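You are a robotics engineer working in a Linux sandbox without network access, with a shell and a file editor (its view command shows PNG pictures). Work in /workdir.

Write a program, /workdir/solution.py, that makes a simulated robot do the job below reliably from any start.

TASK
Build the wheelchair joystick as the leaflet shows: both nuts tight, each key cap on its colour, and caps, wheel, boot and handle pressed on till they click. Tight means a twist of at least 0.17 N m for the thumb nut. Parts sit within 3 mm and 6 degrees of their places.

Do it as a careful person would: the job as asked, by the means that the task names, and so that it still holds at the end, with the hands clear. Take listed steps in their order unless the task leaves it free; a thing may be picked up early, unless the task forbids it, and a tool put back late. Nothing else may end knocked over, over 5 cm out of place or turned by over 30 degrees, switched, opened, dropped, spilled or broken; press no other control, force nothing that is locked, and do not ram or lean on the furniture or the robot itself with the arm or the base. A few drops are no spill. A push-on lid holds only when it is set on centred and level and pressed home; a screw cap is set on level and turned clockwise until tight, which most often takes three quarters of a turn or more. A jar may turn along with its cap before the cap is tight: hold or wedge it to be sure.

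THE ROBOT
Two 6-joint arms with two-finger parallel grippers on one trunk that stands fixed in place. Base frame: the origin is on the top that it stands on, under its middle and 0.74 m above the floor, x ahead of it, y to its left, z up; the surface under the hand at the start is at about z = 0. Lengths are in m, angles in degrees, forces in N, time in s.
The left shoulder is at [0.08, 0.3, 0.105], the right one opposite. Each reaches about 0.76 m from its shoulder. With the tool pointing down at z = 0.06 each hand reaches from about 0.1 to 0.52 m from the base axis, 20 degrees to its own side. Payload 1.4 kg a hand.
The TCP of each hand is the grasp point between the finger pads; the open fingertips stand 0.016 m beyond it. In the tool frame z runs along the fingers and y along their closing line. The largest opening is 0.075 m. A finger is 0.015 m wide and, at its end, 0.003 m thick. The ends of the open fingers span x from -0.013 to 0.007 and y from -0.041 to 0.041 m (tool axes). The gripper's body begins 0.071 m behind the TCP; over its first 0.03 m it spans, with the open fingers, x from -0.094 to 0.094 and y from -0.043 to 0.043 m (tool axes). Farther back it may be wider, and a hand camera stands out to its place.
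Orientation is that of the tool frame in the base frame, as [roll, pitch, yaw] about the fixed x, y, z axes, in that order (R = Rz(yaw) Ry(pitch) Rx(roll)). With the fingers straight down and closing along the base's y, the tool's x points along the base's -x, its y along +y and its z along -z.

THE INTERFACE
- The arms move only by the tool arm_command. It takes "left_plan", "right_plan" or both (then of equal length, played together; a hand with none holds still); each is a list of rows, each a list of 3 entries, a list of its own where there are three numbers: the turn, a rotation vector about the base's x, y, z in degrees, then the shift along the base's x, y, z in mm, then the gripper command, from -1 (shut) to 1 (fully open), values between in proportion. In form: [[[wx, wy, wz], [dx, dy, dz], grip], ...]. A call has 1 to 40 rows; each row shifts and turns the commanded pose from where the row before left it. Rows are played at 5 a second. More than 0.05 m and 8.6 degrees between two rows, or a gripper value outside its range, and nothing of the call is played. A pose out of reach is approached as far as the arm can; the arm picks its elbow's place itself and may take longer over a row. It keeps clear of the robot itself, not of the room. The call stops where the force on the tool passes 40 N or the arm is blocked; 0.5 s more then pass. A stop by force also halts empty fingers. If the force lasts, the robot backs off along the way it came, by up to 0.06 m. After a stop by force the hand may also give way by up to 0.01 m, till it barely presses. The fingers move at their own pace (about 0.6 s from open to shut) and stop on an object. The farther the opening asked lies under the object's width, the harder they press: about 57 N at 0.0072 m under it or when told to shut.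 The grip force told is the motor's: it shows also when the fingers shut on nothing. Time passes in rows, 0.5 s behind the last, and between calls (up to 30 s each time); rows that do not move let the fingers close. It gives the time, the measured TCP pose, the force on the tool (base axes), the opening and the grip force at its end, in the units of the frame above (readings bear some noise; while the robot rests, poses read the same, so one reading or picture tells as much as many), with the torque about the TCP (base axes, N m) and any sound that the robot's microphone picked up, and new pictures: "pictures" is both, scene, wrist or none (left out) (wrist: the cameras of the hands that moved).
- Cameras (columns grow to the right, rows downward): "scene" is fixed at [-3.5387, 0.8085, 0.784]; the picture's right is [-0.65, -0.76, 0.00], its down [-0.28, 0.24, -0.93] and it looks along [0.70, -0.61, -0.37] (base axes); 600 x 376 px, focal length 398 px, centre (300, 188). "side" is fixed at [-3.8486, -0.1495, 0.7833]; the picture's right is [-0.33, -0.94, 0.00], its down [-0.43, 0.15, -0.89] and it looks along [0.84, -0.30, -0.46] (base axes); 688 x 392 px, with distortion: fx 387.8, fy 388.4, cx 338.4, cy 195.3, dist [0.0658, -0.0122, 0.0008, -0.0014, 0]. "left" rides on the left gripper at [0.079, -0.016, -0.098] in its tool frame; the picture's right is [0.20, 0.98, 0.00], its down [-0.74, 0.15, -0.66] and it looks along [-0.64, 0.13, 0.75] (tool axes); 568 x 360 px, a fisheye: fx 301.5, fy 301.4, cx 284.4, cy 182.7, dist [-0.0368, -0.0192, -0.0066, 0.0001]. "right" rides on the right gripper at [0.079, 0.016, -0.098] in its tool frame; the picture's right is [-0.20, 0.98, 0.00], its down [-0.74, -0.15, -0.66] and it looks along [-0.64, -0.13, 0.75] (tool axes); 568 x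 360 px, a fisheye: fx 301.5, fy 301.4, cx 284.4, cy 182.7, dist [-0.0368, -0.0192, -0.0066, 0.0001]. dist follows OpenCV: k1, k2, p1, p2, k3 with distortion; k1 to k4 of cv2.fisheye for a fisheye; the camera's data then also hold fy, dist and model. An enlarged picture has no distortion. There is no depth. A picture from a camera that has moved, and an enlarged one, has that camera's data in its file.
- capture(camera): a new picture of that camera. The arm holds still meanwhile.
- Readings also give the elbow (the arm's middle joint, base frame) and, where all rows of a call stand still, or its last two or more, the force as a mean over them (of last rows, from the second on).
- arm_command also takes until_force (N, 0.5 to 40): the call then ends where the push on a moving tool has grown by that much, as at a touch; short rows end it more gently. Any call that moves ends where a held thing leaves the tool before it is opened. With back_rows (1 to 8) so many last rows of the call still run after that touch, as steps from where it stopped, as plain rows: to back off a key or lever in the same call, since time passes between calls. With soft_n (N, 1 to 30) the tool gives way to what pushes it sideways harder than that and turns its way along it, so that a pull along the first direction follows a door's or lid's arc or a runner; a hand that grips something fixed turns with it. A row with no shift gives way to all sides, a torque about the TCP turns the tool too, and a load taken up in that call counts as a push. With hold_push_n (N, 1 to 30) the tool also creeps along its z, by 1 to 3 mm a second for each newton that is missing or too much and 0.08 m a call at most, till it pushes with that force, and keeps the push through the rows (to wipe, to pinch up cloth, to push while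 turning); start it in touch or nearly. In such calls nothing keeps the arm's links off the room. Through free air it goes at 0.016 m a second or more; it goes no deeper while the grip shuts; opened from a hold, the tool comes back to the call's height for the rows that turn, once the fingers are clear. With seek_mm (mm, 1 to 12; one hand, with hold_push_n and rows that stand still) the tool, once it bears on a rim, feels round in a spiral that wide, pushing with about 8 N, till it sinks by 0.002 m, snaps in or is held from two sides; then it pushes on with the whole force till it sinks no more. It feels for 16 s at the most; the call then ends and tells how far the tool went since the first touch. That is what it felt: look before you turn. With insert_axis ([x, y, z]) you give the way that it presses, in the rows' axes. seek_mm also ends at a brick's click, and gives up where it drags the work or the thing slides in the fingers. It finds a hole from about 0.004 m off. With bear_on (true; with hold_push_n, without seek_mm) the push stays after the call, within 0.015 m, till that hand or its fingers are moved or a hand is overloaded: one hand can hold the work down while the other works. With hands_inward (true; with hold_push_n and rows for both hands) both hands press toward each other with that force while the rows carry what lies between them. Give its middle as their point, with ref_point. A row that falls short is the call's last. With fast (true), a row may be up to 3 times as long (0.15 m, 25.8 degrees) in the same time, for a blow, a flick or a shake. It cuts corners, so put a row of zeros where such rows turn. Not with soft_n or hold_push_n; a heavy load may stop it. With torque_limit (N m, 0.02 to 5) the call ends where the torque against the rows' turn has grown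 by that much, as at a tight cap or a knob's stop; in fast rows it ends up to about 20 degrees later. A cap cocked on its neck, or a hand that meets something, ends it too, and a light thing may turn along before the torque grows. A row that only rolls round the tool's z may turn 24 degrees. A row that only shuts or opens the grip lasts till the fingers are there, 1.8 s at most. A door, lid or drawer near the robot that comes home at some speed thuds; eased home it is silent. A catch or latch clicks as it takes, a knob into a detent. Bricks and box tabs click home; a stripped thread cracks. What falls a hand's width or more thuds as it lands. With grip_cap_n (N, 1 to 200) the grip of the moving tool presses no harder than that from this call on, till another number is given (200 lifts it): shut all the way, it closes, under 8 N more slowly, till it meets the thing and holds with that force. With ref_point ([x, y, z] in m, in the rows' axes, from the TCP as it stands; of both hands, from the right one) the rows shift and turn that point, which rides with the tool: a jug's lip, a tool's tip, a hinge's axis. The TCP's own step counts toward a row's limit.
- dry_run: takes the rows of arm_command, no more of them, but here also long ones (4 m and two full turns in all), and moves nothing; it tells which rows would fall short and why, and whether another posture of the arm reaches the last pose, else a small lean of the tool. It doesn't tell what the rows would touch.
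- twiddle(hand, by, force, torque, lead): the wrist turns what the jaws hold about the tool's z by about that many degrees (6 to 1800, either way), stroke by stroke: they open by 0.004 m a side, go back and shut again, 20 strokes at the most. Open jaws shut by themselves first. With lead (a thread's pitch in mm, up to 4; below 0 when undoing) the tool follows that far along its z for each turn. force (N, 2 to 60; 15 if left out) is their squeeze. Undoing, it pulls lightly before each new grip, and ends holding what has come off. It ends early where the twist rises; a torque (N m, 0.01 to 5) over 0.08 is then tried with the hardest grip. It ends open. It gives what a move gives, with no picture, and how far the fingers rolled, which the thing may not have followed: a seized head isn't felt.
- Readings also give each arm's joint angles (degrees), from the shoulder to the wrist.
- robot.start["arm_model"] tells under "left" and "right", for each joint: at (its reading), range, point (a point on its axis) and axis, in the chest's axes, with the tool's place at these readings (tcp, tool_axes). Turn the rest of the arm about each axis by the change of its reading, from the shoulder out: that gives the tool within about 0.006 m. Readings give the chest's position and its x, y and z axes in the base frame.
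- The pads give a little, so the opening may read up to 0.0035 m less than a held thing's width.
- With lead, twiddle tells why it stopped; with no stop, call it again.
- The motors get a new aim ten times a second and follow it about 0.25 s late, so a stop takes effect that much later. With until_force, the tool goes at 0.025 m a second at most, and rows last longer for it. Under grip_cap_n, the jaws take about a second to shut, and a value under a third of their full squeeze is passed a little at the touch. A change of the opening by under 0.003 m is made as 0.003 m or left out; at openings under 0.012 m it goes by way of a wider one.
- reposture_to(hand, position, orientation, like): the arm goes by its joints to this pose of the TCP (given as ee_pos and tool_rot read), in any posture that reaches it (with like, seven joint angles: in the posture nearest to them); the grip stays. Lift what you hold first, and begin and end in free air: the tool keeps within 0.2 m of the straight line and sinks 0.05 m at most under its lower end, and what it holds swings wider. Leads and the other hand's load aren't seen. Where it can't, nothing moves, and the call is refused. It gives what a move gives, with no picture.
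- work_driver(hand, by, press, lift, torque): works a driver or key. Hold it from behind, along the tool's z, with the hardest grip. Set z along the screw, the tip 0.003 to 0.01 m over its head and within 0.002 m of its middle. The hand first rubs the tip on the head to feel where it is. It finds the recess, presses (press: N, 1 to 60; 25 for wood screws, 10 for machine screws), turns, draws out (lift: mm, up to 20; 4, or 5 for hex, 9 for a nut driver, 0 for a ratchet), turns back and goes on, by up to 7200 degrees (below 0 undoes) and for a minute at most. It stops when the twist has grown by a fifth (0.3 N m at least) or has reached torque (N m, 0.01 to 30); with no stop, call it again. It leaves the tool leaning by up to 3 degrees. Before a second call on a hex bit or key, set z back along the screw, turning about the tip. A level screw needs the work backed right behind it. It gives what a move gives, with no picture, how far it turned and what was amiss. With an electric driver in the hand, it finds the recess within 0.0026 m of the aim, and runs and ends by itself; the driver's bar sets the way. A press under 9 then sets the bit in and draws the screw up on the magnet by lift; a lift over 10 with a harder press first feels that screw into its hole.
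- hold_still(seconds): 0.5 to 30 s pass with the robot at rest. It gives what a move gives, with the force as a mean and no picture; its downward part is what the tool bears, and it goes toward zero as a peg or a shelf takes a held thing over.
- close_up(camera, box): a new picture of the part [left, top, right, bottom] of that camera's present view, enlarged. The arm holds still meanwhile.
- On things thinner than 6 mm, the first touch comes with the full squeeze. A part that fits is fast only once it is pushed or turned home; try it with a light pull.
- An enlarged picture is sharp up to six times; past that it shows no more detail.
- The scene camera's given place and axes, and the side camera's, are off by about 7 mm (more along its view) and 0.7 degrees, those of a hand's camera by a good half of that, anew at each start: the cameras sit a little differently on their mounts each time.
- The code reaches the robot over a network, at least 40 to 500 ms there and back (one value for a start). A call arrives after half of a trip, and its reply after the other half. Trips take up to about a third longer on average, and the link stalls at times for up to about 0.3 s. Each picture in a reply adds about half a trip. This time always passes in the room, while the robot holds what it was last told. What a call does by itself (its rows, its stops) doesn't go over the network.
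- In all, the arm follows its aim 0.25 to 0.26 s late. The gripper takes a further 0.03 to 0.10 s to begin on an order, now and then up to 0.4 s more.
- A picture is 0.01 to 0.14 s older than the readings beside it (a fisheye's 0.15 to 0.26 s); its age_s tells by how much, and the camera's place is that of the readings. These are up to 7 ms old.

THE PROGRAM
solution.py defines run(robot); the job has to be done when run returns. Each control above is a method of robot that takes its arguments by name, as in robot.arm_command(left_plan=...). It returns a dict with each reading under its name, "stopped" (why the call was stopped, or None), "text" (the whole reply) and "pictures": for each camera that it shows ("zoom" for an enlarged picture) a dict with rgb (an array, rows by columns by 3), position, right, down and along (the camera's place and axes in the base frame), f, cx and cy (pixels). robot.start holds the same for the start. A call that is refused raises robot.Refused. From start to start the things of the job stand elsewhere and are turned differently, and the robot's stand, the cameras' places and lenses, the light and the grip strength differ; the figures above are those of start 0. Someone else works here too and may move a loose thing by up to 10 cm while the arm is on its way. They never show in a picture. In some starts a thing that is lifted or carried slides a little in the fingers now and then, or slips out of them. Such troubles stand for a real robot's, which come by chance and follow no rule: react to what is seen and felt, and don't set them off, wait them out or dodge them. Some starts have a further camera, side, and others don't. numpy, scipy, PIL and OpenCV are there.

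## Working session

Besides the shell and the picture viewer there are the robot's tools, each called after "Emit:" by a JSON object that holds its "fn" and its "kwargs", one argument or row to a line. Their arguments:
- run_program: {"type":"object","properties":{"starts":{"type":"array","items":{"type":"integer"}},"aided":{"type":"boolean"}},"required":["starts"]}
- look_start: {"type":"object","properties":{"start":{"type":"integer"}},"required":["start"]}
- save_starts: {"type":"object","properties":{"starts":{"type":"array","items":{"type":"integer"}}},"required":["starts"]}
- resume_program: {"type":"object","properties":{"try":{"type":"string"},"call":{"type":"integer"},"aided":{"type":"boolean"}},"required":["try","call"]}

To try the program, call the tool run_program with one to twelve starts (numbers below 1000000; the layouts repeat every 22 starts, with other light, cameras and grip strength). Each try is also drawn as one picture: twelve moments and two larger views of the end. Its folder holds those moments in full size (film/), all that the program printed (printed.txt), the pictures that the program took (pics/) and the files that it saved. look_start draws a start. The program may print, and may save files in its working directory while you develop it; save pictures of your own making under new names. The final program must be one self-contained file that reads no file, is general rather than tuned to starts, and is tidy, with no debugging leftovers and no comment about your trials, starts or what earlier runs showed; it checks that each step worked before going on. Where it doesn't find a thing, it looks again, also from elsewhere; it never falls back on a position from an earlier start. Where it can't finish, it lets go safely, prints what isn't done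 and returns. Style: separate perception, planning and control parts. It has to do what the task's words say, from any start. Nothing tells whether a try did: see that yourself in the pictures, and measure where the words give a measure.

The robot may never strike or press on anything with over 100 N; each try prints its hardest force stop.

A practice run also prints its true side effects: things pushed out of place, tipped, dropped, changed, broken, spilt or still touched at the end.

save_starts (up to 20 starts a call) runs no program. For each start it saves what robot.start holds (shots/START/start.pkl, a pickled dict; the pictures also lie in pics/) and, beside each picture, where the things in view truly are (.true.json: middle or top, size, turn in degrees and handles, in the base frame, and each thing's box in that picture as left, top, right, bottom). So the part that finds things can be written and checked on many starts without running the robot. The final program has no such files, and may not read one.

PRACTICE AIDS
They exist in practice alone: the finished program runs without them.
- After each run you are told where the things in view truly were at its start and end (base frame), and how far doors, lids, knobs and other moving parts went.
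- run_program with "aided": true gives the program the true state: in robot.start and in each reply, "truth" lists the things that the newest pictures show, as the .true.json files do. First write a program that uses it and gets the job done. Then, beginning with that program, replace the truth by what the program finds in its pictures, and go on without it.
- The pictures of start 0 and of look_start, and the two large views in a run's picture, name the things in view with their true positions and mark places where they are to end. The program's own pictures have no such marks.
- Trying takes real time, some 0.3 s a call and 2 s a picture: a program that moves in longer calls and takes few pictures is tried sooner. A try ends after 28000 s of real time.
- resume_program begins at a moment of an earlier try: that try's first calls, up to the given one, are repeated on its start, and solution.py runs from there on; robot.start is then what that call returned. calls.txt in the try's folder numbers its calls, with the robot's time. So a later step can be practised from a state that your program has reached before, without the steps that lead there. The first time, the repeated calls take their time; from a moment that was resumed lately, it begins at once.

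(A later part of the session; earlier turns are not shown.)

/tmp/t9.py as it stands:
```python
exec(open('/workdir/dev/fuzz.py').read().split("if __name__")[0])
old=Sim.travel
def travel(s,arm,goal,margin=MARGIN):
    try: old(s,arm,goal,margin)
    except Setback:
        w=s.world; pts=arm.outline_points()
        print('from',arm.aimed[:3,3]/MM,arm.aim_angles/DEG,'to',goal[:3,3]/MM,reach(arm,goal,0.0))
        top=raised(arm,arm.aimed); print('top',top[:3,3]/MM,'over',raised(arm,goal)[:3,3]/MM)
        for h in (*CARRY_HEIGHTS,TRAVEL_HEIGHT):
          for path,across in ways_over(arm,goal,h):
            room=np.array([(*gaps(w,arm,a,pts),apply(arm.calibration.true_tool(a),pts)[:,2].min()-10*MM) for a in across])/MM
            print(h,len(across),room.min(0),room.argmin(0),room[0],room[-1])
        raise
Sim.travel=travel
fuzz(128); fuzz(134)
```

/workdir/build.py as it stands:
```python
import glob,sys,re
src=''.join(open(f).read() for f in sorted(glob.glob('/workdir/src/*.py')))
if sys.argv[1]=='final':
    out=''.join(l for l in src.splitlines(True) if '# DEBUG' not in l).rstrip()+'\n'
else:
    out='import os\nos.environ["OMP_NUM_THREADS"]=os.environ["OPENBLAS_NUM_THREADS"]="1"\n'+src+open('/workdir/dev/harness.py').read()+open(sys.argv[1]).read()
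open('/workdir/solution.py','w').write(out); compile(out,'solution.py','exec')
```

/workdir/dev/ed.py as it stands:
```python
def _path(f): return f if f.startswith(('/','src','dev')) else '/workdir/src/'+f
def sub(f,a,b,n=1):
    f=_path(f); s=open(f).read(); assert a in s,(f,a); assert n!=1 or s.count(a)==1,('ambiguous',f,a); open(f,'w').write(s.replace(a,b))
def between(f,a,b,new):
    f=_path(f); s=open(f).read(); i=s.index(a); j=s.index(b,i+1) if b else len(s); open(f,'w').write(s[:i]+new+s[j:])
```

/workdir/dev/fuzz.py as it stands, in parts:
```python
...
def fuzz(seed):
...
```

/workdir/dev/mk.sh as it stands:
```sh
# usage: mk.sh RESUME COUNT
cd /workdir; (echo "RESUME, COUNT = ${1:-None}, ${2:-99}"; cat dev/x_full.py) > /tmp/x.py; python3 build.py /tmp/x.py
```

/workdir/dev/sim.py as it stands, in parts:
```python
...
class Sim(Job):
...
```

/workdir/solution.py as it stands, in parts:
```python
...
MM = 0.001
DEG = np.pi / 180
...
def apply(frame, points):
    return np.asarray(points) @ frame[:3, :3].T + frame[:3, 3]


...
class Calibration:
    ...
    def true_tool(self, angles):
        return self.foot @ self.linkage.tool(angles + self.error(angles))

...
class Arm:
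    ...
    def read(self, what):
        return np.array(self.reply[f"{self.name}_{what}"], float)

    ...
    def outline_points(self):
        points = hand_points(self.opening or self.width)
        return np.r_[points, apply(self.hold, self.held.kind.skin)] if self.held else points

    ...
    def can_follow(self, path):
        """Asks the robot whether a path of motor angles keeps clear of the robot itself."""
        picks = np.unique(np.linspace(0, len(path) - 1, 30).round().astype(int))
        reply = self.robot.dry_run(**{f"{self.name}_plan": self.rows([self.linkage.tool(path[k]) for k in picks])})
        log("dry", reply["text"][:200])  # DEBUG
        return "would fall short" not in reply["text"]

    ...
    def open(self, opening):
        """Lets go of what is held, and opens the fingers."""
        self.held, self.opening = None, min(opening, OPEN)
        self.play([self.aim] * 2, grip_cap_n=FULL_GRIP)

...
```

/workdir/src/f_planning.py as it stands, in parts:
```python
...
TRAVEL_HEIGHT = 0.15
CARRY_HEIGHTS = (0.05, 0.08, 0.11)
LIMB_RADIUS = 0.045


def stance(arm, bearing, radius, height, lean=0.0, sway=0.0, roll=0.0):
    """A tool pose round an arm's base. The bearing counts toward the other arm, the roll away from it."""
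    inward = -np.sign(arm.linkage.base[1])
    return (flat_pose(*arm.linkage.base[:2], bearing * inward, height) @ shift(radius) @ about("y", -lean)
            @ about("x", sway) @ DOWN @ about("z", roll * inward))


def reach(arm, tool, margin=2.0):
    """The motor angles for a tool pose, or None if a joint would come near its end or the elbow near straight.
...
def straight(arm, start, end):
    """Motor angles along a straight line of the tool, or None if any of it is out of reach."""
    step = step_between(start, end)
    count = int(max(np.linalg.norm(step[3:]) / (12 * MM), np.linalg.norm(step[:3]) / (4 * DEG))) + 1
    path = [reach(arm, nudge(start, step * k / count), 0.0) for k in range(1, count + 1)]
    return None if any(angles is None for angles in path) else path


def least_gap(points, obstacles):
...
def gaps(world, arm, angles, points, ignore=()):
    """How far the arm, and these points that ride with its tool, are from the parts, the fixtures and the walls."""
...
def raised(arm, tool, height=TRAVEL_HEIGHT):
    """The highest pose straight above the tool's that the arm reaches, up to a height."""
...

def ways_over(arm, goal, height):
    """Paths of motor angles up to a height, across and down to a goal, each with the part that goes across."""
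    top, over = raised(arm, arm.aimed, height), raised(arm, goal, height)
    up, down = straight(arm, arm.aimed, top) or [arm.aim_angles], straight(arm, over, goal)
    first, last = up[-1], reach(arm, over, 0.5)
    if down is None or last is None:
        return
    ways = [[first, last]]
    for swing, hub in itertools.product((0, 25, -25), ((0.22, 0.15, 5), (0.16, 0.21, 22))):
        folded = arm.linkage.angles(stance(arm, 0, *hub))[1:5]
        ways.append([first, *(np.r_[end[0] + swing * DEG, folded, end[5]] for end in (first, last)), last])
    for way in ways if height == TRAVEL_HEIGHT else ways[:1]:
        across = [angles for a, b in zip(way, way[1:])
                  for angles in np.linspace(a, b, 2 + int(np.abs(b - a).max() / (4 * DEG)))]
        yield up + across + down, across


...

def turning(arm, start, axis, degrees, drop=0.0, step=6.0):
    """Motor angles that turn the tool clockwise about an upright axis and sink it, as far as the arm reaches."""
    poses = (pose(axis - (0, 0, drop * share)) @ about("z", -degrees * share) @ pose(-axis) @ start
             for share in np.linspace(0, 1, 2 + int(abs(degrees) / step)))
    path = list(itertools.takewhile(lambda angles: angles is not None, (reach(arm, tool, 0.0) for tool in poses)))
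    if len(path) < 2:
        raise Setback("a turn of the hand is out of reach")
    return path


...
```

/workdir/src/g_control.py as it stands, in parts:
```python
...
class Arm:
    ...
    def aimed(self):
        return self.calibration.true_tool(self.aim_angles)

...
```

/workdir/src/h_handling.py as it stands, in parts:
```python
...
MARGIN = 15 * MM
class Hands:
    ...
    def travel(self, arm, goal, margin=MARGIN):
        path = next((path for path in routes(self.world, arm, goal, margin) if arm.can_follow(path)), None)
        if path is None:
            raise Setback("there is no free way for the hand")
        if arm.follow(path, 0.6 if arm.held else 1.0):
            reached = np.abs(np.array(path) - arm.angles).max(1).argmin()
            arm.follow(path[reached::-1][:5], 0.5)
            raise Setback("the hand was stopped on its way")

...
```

```bash
cd /workdir && sed -i '1s/.*/exec(open("\/workdir\/dev\/fuzz.py").read().rsplit("if __name__",1)[0])/' /tmp/t9.py && python3 /tmp/t9.py
```

```text
from [ 108.64 -100.33   54.81] [111.82 -27.3  153.98  44.67 -32.93 -88.58] to [148.33 -22.91  69.43] [ 1.32 -0.43  2.55  0.25 -0.24  0.15]
top [ 108.64 -100.33  154.81] over [148.33 -22.91 149.43]
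0.05 26 [ 50.   -21.91 182.54 -14.95] [ 0 14  0 14] [ 50.    18.43 182.54  11.78] [ 50.    19.98 202.56  14.93]
0.08 26 [ 50.   -21.58 177.68   3.26] [ 0 14  0 16] [ 50.    18.34 177.68  41.79] [ 50.    20.01 201.15  24.94]
0.11 26 [ 50.   -21.48 175.12  33.29] [ 0 14  0 16] [ 50.    18.25 175.12  71.79] [ 50.    20.09 198.4   54.95]
0.15 26 [ 50.   -21.35 174.25  73.34] [ 0 14  0 16] [ 50.    18.13 174.25 111.8 ] [ 50.    20.21 197.47  94.96]
0.15 48 [ 50.   -88.56 174.25  77.44] [ 0 19  0 40] [ 50.    18.13 174.25 111.8 ] [ 50.    20.21 197.47  94.96]
0.15 49 [ 50.     0.16 168.48  94.96] [ 0 19  9 48] [ 50.    18.13 174.25 111.8 ] [ 50.    20.21 197.47  94.96]
0.15 48 [ 50.   -93.41 174.25  76.43] [ 0 37  0 40] [ 50.    18.13 174.25 111.8 ] [ 50.    20.21 197.47  94.96]
0.15 49 [ 50.   -31.12 161.83  94.96] [ 0 41  9 48] [ 50.    18.13 174.25 111.8 ] [ 50.    20.21 197.47  94.96]
0.15 48 [ 50.   -64.59 174.25  78.35] [ 0  6  0 41] [ 50.    18.13 174.25 111.8 ] [ 50.    20.21 197.47  94.96]
0.15 49 [ 50.    -1.69 166.19  94.96] [ 0  3 35 48] [ 50.    18.13 174.25 111.8 ] [ 50.    20.21 197.47  94.96]
128 036_start40 FAIL no way right 31s 0 case:l0>(64,0.38) case:r0>(-12,0.29) board:l0>(64,0.30) unit:l0>(60,0.30) cover:l0>(64,0.34) [moved handle [131. -87.]] handle:r-33~
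from [  35.26 -116.28   51.96] [124.75 -25.77 143.64  61.5  -14.04 -93.33] to [ 360.93 -412.61   49.01] [-0.45  0.6   1.41  1.42  0.11  0.47]
top [  35.26 -116.28  151.96] over [ 360.93 -412.61   69.01]
0.05 39 [ 14.17 -47.6  206.76  15.  ] [30  7 38 38] [ 50.    18.57 561.48  17.91] [ 50.    50.   206.76  15.  ]
0.08 39 [ 35.57 -47.11 206.77  35.  ] [31  7 38 38] [ 50.    18.56 559.23  47.92] [ 50.    50.   206.77  35.  ]
0.11 39 [ 41.26 -47.13 206.77  35.  ] [31  7 38 38] [ 50.    18.56 558.47  77.92] [ 50.    50.   206.77  35.  ]
0.15 39 [ 46.65 -48.02 206.77  35.  ] [35  7 38 38] [ 50.    18.56 559.28 117.93] [ 50.    50.   206.77  35.  ]
0.15 57 [ 50.   -89.41 206.77  35.  ] [ 0 13 56 56] [ 50.    18.56 559.28 117.93] [ 50.    50.   206.77  35.  ]
0.15 61 [ 50.    -3.34 206.77  35.  ] [ 0  4 60 60] [ 50.    18.56 559.28 117.93] [ 50.    50.   206.77  35.  ]
0.15 58 [ 50.   -88.92 206.77  35.  ] [ 0 20 57 57] [ 50.    18.56 559.28 117.93] [ 50.    50.   206.77  35.  ]
0.15 64 [ 50.   -15.98 206.77  35.  ] [ 0  3 63 63] [ 50.    18.56 559.28 117.93] [ 50.    50.   206.77  35.  ]
0.15 58 [ 50.   -87.01 206.77  35.  ] [ 0  6 57 57] [ 50.    18.56 559.28 117.93] [ 50.    50.   206.77  35.  ]
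0.15 64 [ 50.     0.94 206.77  35.  ] [ 0  5 63 63] [ 50.    18.56 559.28 117.93] [ 50.    50.   206.77  35.  ]
134 036_start24 FAIL no way right 17s 0 case:r0>(-51,0.29) board:r-15
```

```bash
cd /workdir && cat > /tmp/e.py <<'EOF'
exec(open('/workdir/dev/ed.py').read())
between('f_planning.py','def ways_over(arm, goal, height):','def turning(','''def ways_over(arm, goal, height, detours):
    """Paths of motor angles up to a height, across and down to a goal, each with the part that goes across."""
    top, over = raised(arm, arm.aimed, height), raised(arm, goal, height)
    up, down = straight(arm, arm.aimed, top) or [arm.aim_angles], straight(arm, over, goal)
    first, last = up[-1], reach(arm, over, 0.5)
    if down is None or last is None:
        return

    def via(end, swing, fold):
        return np.r_[end[0] + swing * DEG, (arm.linkage.angles(stance(arm, 0, *fold)) if fold else end)[1:5], end[5]]

    for outward, inward in detours:
        way = [first, *(via(first, *leg) for leg in outward), *(via(last, *leg) for leg in inward[::-1]), last]
        across = [angles for a, b in zip(way, way[1:])
                  for angles in np.linspace(a, b, 2 + int(np.abs(b - a).max() / (4 * DEG)))]
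        yield up + across + down, across


def routes(world, arm, goal, margin):
    """Paths of motor angles that take the tool to a goal, the better ones first. A load is carried low if it can be."""
    points = arm.outline_points()
    low = CARRY_HEIGHTS if arm.held and not any(thing.lost for thing in world.things) else ()
    for height, detours in [*((height, DIRECT) for height in low), (TRAVEL_HEIGHT, FOLDED), (TRAVEL_HEIGHT, WINDING)]:
        tight = []
        for path, across in ways_over(arm, goal, height, detours):
            room = np.array([(*gaps(world, arm, angles, points),
                              apply(arm.calibration.true_tool(angles), points)[:, 2].min() - 10 * MM)
                             for angles in across])
            if room.min() >= margin:
                yield path
            elif height == TRAVEL_HEIGHT and np.all(room.min(0) > np.minimum(1 * MM, room[0] - 2 * MM)):
                tight.append((np.minimum(room.min(1), margin).mean() + room.min(), path))
        yield from (path for _, path in sorted(tight, key=lambda entry: -entry[0]))


''')
sub('f_planning.py','''LIMB_RADIUS = 0.045
''','''LIMB_RADIUS = 0.045

# A detour has legs at either end of a way. Each leg swings the arm by an angle, and may fold it into a stance.
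FOLDS = ((0.22, 0.15, 5), (0.16, 0.21, 22))
DIRECT = [([], [])]
FOLDED = DIRECT + [([leg], [leg]) for leg in itertools.product((0, 25, -25), FOLDS)]
WINDING = [([(out, None), (out, fold)], [(back, None), (back, fold)])
           for out, back, fold in itertools.product((0, -35, 35), (0, -35, 35), (None, *FOLDS))]
''')
sub('h_handling.py','''        path = next((path for path in routes(self.world, arm, goal, margin) if arm.can_follow(path)), None)
''','''        path = next(filter(arm.can_follow, itertools.islice(routes(self.world, arm, goal, margin), 12)), None)
''')
EOF
python3 /tmp/e.py; sed -i 's/for path,across in ways_over(arm,goal,h)/for path,across in ways_over(arm,goal,h,FOLDED)/' /tmp/t9.py; python3 /tmp/t9.py;  python3 build.py final && awk 'length>120{print FILENAME": "FNR": "$0}' solution.py; sh dev/mk.sh
```

```text
128 036_start40 ok 34s 0 case:l0>(64,0.38) case:r0>(-12,0.29) board:l0>(64,0.30) unit:l0>(60,0.30) cover:l0>(64,0.34) [moved handle [131. -87.]] handle:r-33~>(72,0.30)
from [  35.26 -116.28   51.96] [124.75 -25.77 143.64  61.5  -14.04 -93.33] to [ 360.93 -412.61   49.01] [-0.45  0.6   1.41  1.42  0.11  0.47]
top [  35.26 -116.28  151.96] over [ 360.93 -412.61   69.01]
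0.05 39 [ 14.17 -47.6  206.76  15.  ] [30  7 38 38] [ 50.    18.57 561.48  17.91] [ 50.    50.   206.76  15.  ]
0.05 62 [ 50.   -90.   206.76  15.  ] [ 0 17 61 61] [ 50.    18.57 561.48  17.91] [ 50.    50.   206.76  15.  ]
0.05 68 [ 50.    -9.34 206.76  15.  ] [ 0  7 67 67] [ 50.    18.57 561.48  17.91] [ 50.    50.   206.76  15.  ]
0.05 62 [ 46.36 -88.15 206.76  15.  ] [60 23 61 61] [ 50.    18.57 561.48  17.91] [ 50.    50.   206.76  15.  ]
0.05 68 [ 50.   -26.19 206.76  15.  ] [ 0  4 67 67] [ 50.    18.57 561.48  17.91] [ 50.    50.   206.76  15.  ]
0.05 62 [ 44.28 -92.83 206.76  15.  ] [59  9 61 61] [ 50.    18.57 561.48  17.91] [ 50.    50.   206.76  15.  ]
0.05 68 [ 49.78  -7.76 206.76  15.  ] [66  7 67 67] [ 50.    18.57 561.48  17.91] [ 50.    50.   206.76  15.  ]
0.08 39 [ 35.57 -47.11 206.77  35.  ] [31  7 38 38] [ 50.    18.56 559.23  47.92] [ 50.    50.   206.77  35.  ]
0.08 60 [ 50.   -89.92 206.77  35.  ] [ 0 16 59 59] [ 50.    18.56 559.23  47.92] [ 50.    50.   206.77  35.  ]
0.08 65 [ 50.    -4.87 206.77  35.  ] [ 0  6 64 64] [ 50.    18.56 559.23  47.92] [ 50.    50.   206.77  35.  ]
0.08 60 [ 50.   -88.37 206.77  35.  ] [ 0 22 59 59] [ 50.    18.56 559.23  47.92] [ 50.    50.   206.77  35.  ]
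0.08 65 [ 50.   -21.07 206.77  35.  ] [ 0  3 64 64] [ 50.    18.56 559.23  47.92] [ 50.    50.   206.77  35.  ]
0.08 60 [ 50.   -91.51 206.77  35.  ] [ 0  8 59 59] [ 50.    18.56 559.23  47.92] [ 50.    50.   206.77  35.  ]
0.08 65 [ 50.    -4.6  206.77  35.  ] [ 0  6 64 64] [ 50.    18.56 559.23  47.92] [ 50.    50.   206.77  35.  ]
0.11 39 [ 41.26 -47.13 206.77  35.  ] [31  7 38 38] [ 50.    18.56 558.47  77.92] [ 50.    50.   206.77  35.  ]
0.11 58 [ 50.   -89.7  206.77  35.  ] [ 0 14 57 57] [ 50.    18.56 558.47  77.92] [ 50.    50.   206.77  35.  ]
0.11 64 [ 50.    -3.45 206.77  35.  ] [ 0  7 63 63] [ 50.    18.56 558.47  77.92] [ 50.    50.   206.77  35.  ]
0.11 58 [ 50.   -88.6  206.77  35.  ] [ 0 20 57 57] [ 50.    18.56 558.47  77.92] [ 50.    50.   206.77  35.  ]
0.11 64 [ 50.   -19.02 206.77  35.  ] [ 0  3 63 63] [ 50.    18.56 558.47  77.92] [ 50.    50.   206.77  35.  ]
0.11 58 [ 50.   -86.43 206.77  35.  ] [ 0  6 57 57] [ 50.    18.56 558.47  77.92] [ 50.    50.   206.77  35.  ]
0.11 64 [ 50.    -1.5  206.77  35.  ] [ 0  5 63 63] [ 50.    18.56 558.47  77.92] [ 50.    50.   206.77  35.  ]
0.15 39 [ 46.65 -48.02 206.77  35.  ] [35  7 38 38] [ 50.    18.56 559.28 117.93] [ 50.    50.   206.77  35.  ]
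0.15 57 [ 50.   -89.41 206.77  35.  ] [ 0 13 56 56] [ 50.    18.56 559.28 117.93] [ 50.    50.   206.77  35.  ]
0.15 61 [ 50.    -3.34 206.77  35.  ] [ 0  4 60 60] [ 50.    18.56 559.28 117.93] [ 50.    50.   206.77  35.  ]
0.15 58 [ 50.   -88.92 206.77  35.  ] [ 0 20 57 57] [ 50.    18.56 559.28 117.93] [ 50.    50.   206.77  35.  ]
0.15 64 [ 50.   -15.98 206.77  35.  ] [ 0  3 63 63] [ 50.    18.56 559.28 117.93] [ 50.    50.   206.77  35.  ]
0.15 58 [ 50.   -87.01 206.77  35.  ] [ 0  6 57 57] [ 50.    18.56 559.28 117.93] [ 50.    50.   206.77  35.  ]
0.15 64 [ 50.     0.94 206.77  35.  ] [ 0  5 63 63] [ 50.    18.56 559.28 117.93] [ 50.    50.   206.77  35.  ]
134 036_start24 FAIL no way right 25s 0 case:r0>(-51,0.29) board:r-15
```

```bash
cd /workdir && cat > /tmp/t9.py <<'EOF'
exec(open("/workdir/dev/fuzz.py").read().rsplit("if __name__",1)[0])
old=Sim.travel
def travel(s,arm,goal,margin=MARGIN):
    try: old(s,arm,goal,margin)
    except Setback:
        w=s.world; pts=arm.outline_points()
        print('from',arm.aimed[:3,3]/MM,arm.aim_angles/DEG,'limits',arm.linkage.limits.T/DEG)
        for (path,across),dt in zip(ways_over(arm,goal,TRAVEL_HEIGHT,WINDING),WINDING):
            room=np.array([(*gaps(w,arm,a,pts),apply(arm.calibration.true_tool(a),pts)[:,2].min()-10*MM) for a in across])/MM
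            k=room[:,1].argmin(); P=apply(arm.calibration.true_tool(across[k]),pts)
            if dt[1][0][0]==0: print(dt[0][1],room.min(0),k,across[k]/DEG,least_gap(P,[w.mast])/MM,least_gap(P,[w.pedestals['right']])/MM)
        raise
Sim.travel=travel
fuzz(134)
EOF
python3 /tmp/t9.py
```

```text
from [  35.26 -116.28   51.96] [124.75 -25.77 143.64  61.5  -14.04 -93.33] limits [[-148.  -88.    2.  -88.  -88. -118.]
 [ 173.  118.  175.   88.   88.  118.]]
(0, None) [ 46.65 -48.02 206.77  35.  ] 11 [ 96.75 -15.99 113.36  85.04 -10.28 -71.45] -12.281494466532795 50.0
(0, (0.22, 0.15, 5)) [ 50.   -89.41 206.77  35.  ] 15 [100.7   -6.1  104.01  77.09   0.   -74.63] -47.50137401046971 50.0
(0, (0.16, 0.21, 22)) [ 50.    -3.34 206.77  35.  ] 6 [124.38 -30.27 106.59  81.69   0.   -93.72] -3.3395232693965924 50.0
(-35, None) [ 47.6   -6.87 206.77  35.  ] 5 [104.93 -27.21 121.51  84.97 -14.03 -93.72] 36.661197517293445 50.0
(-35, (0.22, 0.15, 5)) [ 50.   -43.3  206.77  35.  ] 16 [ 89.38  -6.1  104.01  77.09   0.   -93.72] -43.29893782658819 50.0
(-35, (0.16, 0.21, 22)) [ 50.    -6.87 206.77  35.  ] 5 [104.93 -27.21 121.51  84.97 -14.03 -93.72] 36.661197517293445 50.0
(35, None) [ 44.77 -86.42 206.77  35.  ] 27 [100.35  -7.78 107.39  85.09  -7.54 -55.15] -46.97013764035511 50.0
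(35, (0.22, 0.15, 5)) [ 50.   -88.59 206.77  35.  ] 32 [100.35  -6.1  104.01  77.09   0.   -55.15] -49.525869033516095 50.0
(35, (0.16, 0.21, 22)) [ 50.   -11.26 206.77  35.  ] 4 [139.93 -27.21 121.51  84.97 -14.03 -93.72] -11.261631973309365 50.0
134 036_start24 FAIL no way right 26s 0 case:r0>(-51,0.29) board:r-15
```

```bash
cd /workdir && ls && wc -l src/*.py && cat dev/mk.sh && cat build.py
```

```text
build.py
dev
pics
runs
shots
solution.py
src
src_bak10
src_bak3
src_bak4
src_bak5
src_bak6
src_bak7
src_bak8
src_bak9
start0
   175 src/a_geometry.py
   114 src/b_arm_model.py
   205 src/b_models.py
   215 src/c_pictures.py
   180 src/d_calibration.py
   277 src/e_finding.py
   117 src/e_world.py
   215 src/f_planning.py
   152 src/f_planning2.py
   198 src/g_control.py
   301 src/h_handling.py
   273 src/i_job.py
  2422 total
# usage: mk.sh RESUME COUNT
cd /workdir; (echo "RESUME, COUNT = ${1:-None}, ${2:-99}"; cat dev/x_full.py) > /tmp/x.py; python3 build.py /tmp/x.py
import glob,sys,re
src=''.join(open(f).read() for f in sorted(glob.glob('/workdir/src/*.py')))
if sys.argv[1]=='final':
    out=''.join(l for l in src.splitlines(True) if '# DEBUG' not in l).rstrip()+'\n'
else:
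    out='import os\nos.environ["OMP_NUM_THREADS"]=os.environ["OPENBLAS_NUM_THREADS"]="1"\n'+src+open('/workdir/dev/harness.py').read()+open(sys.argv[1]).read()
open('/workdir/solution.py','w').write(out); compile(out,'solution.py','exec')
```

```bash
cd /workdir && cat src/f_planning.py
```

```text
# ======================================================================================================================
# Planning: where a hand can be, and how it gets there
# ======================================================================================================================

TRAVEL_HEIGHT = 0.15
CARRY_HEIGHTS = (0.05, 0.08, 0.11)
LIMB_RADIUS = 0.045

# A detour has legs at either end of a way. Each leg swings the arm by an angle, and may fold it into a stance.
FOLDS = ((0.22, 0.15, 5), (0.16, 0.21, 22))
DIRECT = [([], [])]
FOLDED = DIRECT + [([leg], [leg]) for leg in itertools.product((0, 25, -25), FOLDS)]
WINDING = [([(out, None), (out, fold)], [(back, None), (back, fold)])
           for out, back, fold in itertools.product((0, -35, 35), (0, -35, 35), (None, *FOLDS))]


def stance(arm, bearing, radius, height, lean=0.0, sway=0.0, roll=0.0):
    """A tool pose round an arm's base. The bearing counts toward the other arm, the roll away from it."""
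    inward = -np.sign(arm.linkage.base[1])
    return (flat_pose(*arm.linkage.base[:2], bearing * inward, height) @ shift(radius) @ about("y", -lean)
            @ about("x", sway) @ DOWN @ about("z", roll * inward))


def reach(arm, tool, margin=2.0):
    """The motor angles for a tool pose, or None if a joint would come near its end or the elbow near straight.

    The straighter the elbow, the less the wrist can bend down.
    """
    angles = arm.calibration.motor_angles(tool)
    if angles is None or angles[2] < arm.linkage.crank + (7 + 3 * margin) * DEG:
        return None
    if angles[3] + arm.calibration.values[3] > 0.3 * angles[2] + (69.5 - margin / 2) * DEG:
        return None
    low, high = arm.linkage.limits.T
    return angles if np.all((angles > low + margin * DEG) & (angles < high - margin * DEG)) else None


def straight(arm, start, end):
    """Motor angles along a straight line of the tool, or None if any of it is out of reach."""
    step = step_between(start, end)
    count = int(max(np.linalg.norm(step[3:]) / (12 * MM), np.linalg.norm(step[:3]) / (4 * DEG))) + 1
    path = [reach(arm, nudge(start, step * k / count), 0.0) for k in range(1, count + 1)]
    return None if any(angles is None for angles in path) else path


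def least_gap(points, obstacles):
    middle = points.mean(0)
    size = np.linalg.norm(points - middle, axis=1).max()
    least = 0.05
    for pieces, frame in obstacles:
        local, centre = apply(inverse(frame), points), apply(inverse(frame), middle)
        for piece in pieces:
            if np.linalg.norm(centre - piece.centre) - piece.radius - size < least:
                near = local[np.linalg.norm(local - piece.centre, axis=1) < piece.radius + least]
                if len(near):
                    least = min(least, piece.gap(near).min())
    return least


def gaps(world, arm, angles, points, ignore=()):
    """How far the arm, and these points that ride with its tool, are from the parts, the fixtures and the walls."""
    tool, joints, axes = arm.linkage.joints(angles + arm.calibration.error(angles))
    tool, joints = arm.calibration.foot @ tool, apply(arm.calibration.foot, joints)
    points = apply(tool, points)
    links = np.r_[np.linspace(joints[2], joints[3], 6),
                  [joints[4], joints[4] + 0.06 * axes[4], apply(tool, (-0.044, 0, -0.125))]]
    limbs = min(piece.gap(apply(inverse(frame), links)).min() for (piece,), frame in world.fixtures
                if piece is not world.pedestals[arm.name][0][0])
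    return (least_gap(points, world.obstacles(arm, ignore)),
            min(least_gap(points, world.fixtures), limbs - LIMB_RADIUS),
            min(world.wall_gap(points), world.wall_gap(links[3:]) - LIMB_RADIUS))


def clearance(world, arm, angles, points, ignore=()):
    return min(gaps(world, arm, angles, points, ignore))


def raised(arm, tool, height=TRAVEL_HEIGHT):
    """The highest pose straight above the tool's that the arm reaches, up to a height."""
    best = tool
    for rise in np.arange(0.01, height - tool[2, 3] + 0.005, 0.01):
        if reach(arm, shift(z=rise) @ tool) is None:
            break
        best = shift(z=rise) @ tool
    return best


def way_out(world, arm, margin):
    """Motor angles that take a hand which stands right by the leaflet along the sheet, away from its middle."""
    points = arm.outline_points()
    for (wedge,), frame in world.leaflet:
        side = np.sign(apply(inverse(frame), arm.aimed[:3, 3])[0] - wedge.centre[0])
        for length in np.arange(0, 0.25, 0.02):
            goal = pose(frame[:3, 0] * side * length) @ arm.aimed
            if least_gap(apply(goal, points), world.leaflet) > margin:
                return straight(arm, arm.aimed, goal) if length else None
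    return None


def ways_over(arm, goal, height, detours):
    """Paths of motor angles up to a height, across and down to a goal, each with the part that goes across."""
    top, over = raised(arm, arm.aimed, height), raised(arm, goal, height)
    up, down = straight(arm, arm.aimed, top) or [arm.aim_angles], straight(arm, over, goal)
    first, last = up[-1], reach(arm, over, 0.5)
    if down is None or last is None:
        return

    def via(end, swing, fold):
        return np.r_[end[0] + swing * DEG, (arm.linkage.angles(stance(arm, 0, *fold)) if fold else end)[1:5], end[5]]

    for outward, inward in detours:
        way = [first, *(via(first, *leg) for leg in outward), *(via(last, *leg) for leg in inward[::-1]), last]
        across = [angles for a, b in zip(way, way[1:])
                  for angles in np.linspace(a, b, 2 + int(np.abs(b - a).max() / (4 * DEG)))]
        yield up + across + down, across


def routes(world, arm, goal, margin):
    """Paths of motor angles that take the tool to a goal, the better ones first. A load is carried low if it can be."""
    points = arm.outline_points()
    low = CARRY_HEIGHTS if arm.held and not any(thing.lost for thing in world.things) else ()
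    for height, detours in [*((height, DIRECT) for height in low), (TRAVEL_HEIGHT, FOLDED), (TRAVEL_HEIGHT, WINDING)]:
        tight = []
        for path, across in ways_over(arm, goal, height, detours):
            room = np.array([(*gaps(world, arm, angles, points),
                              apply(arm.calibration.true_tool(angles), points)[:, 2].min() - 10 * MM)
                             for angles in across])
            if room.min() >= margin:
                yield path
            elif height == TRAVEL_HEIGHT and np.all(room.min(0) > np.minimum(1 * MM, room[0] - 2 * MM)):
                tight.append((np.minimum(room.min(1), margin).mean() + room.min(), path))
        yield from (path for _, path in sorted(tight, key=lambda entry: -entry[0]))


def turning(arm, start, axis, degrees, drop=0.0, step=6.0):
    """Motor angles that turn the tool clockwise about an upright axis and sink it, as far as the arm reaches."""
    poses = (pose(axis - (0, 0, drop * share)) @ about("z", -degrees * share) @ pose(-axis) @ start
             for share in np.linspace(0, 1, 2 + int(abs(degrees) / step)))
    path = list(itertools.takewhile(lambda angles: angles is not None, (reach(arm, tool, 0.0) for tool in poses)))
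    if len(path) < 2:
        raise Setback("a turn of the hand is out of reach")
    return path


HOVER = 16 * MM
BLOCKED = 2.0  # What counts against a grasp in which the fingers were once held up. Twice rules it out.
UPRIGHT = [(yaw, 0) for yaw in ANY_YAW]
LEANING = [(yaw, lean) for lean in (12, 22, 32, 40, 47, -15, -28, -36, -42) for yaw in ANY_YAW]
RIGHTING = [(0, lean) for lean in (-33, -39, -27)]  # The camera then sees the part from its side.


class Grasp:
    """A way for an arm to take a thing: the tool's pose in the thing's frame, and the fingers' opening."""

    def __init__(self, arm, kind, grip, yaw, lean, spare=22 * MM):
        self.arm, self.grip, self.yaw, self.lean = arm, grip, yaw, lean
        self.tool = grip.tool(yaw, lean)
        self.opening = min(grip.width + spare, OPEN)
        self.rise = HOVER + (0.0 if grip.astride else kind.high[2] - grip.tips[2])

    def righted(self, kind):
        """The same grasp of a lying part, in the frame of the part as it stands."""
        result = copy.copy(self)
        result.tool = inverse(kind.rest) @ self.tool
        return result


def above(tool, rise):
    """The pose from which the hand comes down to a tool pose; a leaning hand comes in part along its fingers."""
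    way = unit((0, 0, 1) - tool[:3, 2])
    return pose(way * rise / way[2]) @ tool


def hand_room(world, grasp, tool, ignore):
    """The least clearance of a hand that comes down to a pose; negative if it cannot get there."""
    heights = (0, grasp.rise / 3, grasp.rise, grasp.rise + 8 * MM)
    stages = [reach(grasp.arm, above(tool, height)) for height in heights]
    if any(angles is None for angles in stages):
        return -1.0
    points = hand_points(grasp.opening)
    room = apply(tool, points[points[:, 2] < -20 * MM])[:, 2].min() - 2 * MM
    for angles in stages[:3]:
        if room > 0:
            room = min(room, clearance(world, grasp.arm, angles, points, ignore))
    return room


def grasp_cost(world, thing, grasp, frame):
    """What speaks against taking a thing, or setting it down, in this way at a place; infinite if it cannot be done."""
    tool = frame @ grasp.tool
    room = hand_room(world, grasp, tool, world.group(thing))
    if room < 2.5 * MM:
        return np.inf
    angles = reach(grasp.arm, tool)
    stretch = max(1 - (angles[2] - grasp.arm.linkage.crank) / (35 * DEG), 0)
    doubt = sum(cost for failed, tried, cost in world.failed_grasps
                if failed.arm is grasp.arm and failed.opening <= grasp.opening
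                and distance(tried, tool) < 6 * MM and np.abs(tried - tool).max() < 0.15)
    return (3 * max(1 - room / (14 * MM), 0) ** 2 + abs(grasp.lean) / 25 + (angles[5] / (130 * DEG)) ** 2
            + 2 * stretch + (doubt if doubt <= BLOCKED else np.inf))


def grasps_for(world, thing, arms, ways):
    """The possible grasps of a thing where it stands, from (yaw, lean) pairs, each with its cost, the best first."""
    rated, kind = [], thing.kind
    for arm, (rank, grip), (yaw, lean) in itertools.product(arms, enumerate(kind.grips), ways):
        for spare, penalty in ((22 * MM, 0), (12 * MM, 0.7)) if yaw in grip.yaws else ():
            grasp = Grasp(arm, kind, grip, yaw, lean, spare)
            cost = grasp_cost(world, thing, grasp, thing.pose)
            rated.append((cost + penalty + 0.3 * rank + 1.5 * grip.astride + abs(grip.roll) / 12, grasp))
            if cost < 1 + abs(lean) / 25:
                break
    return sorted((entry for entry in rated if entry[0] < np.inf), key=lambda entry: entry[0])
```

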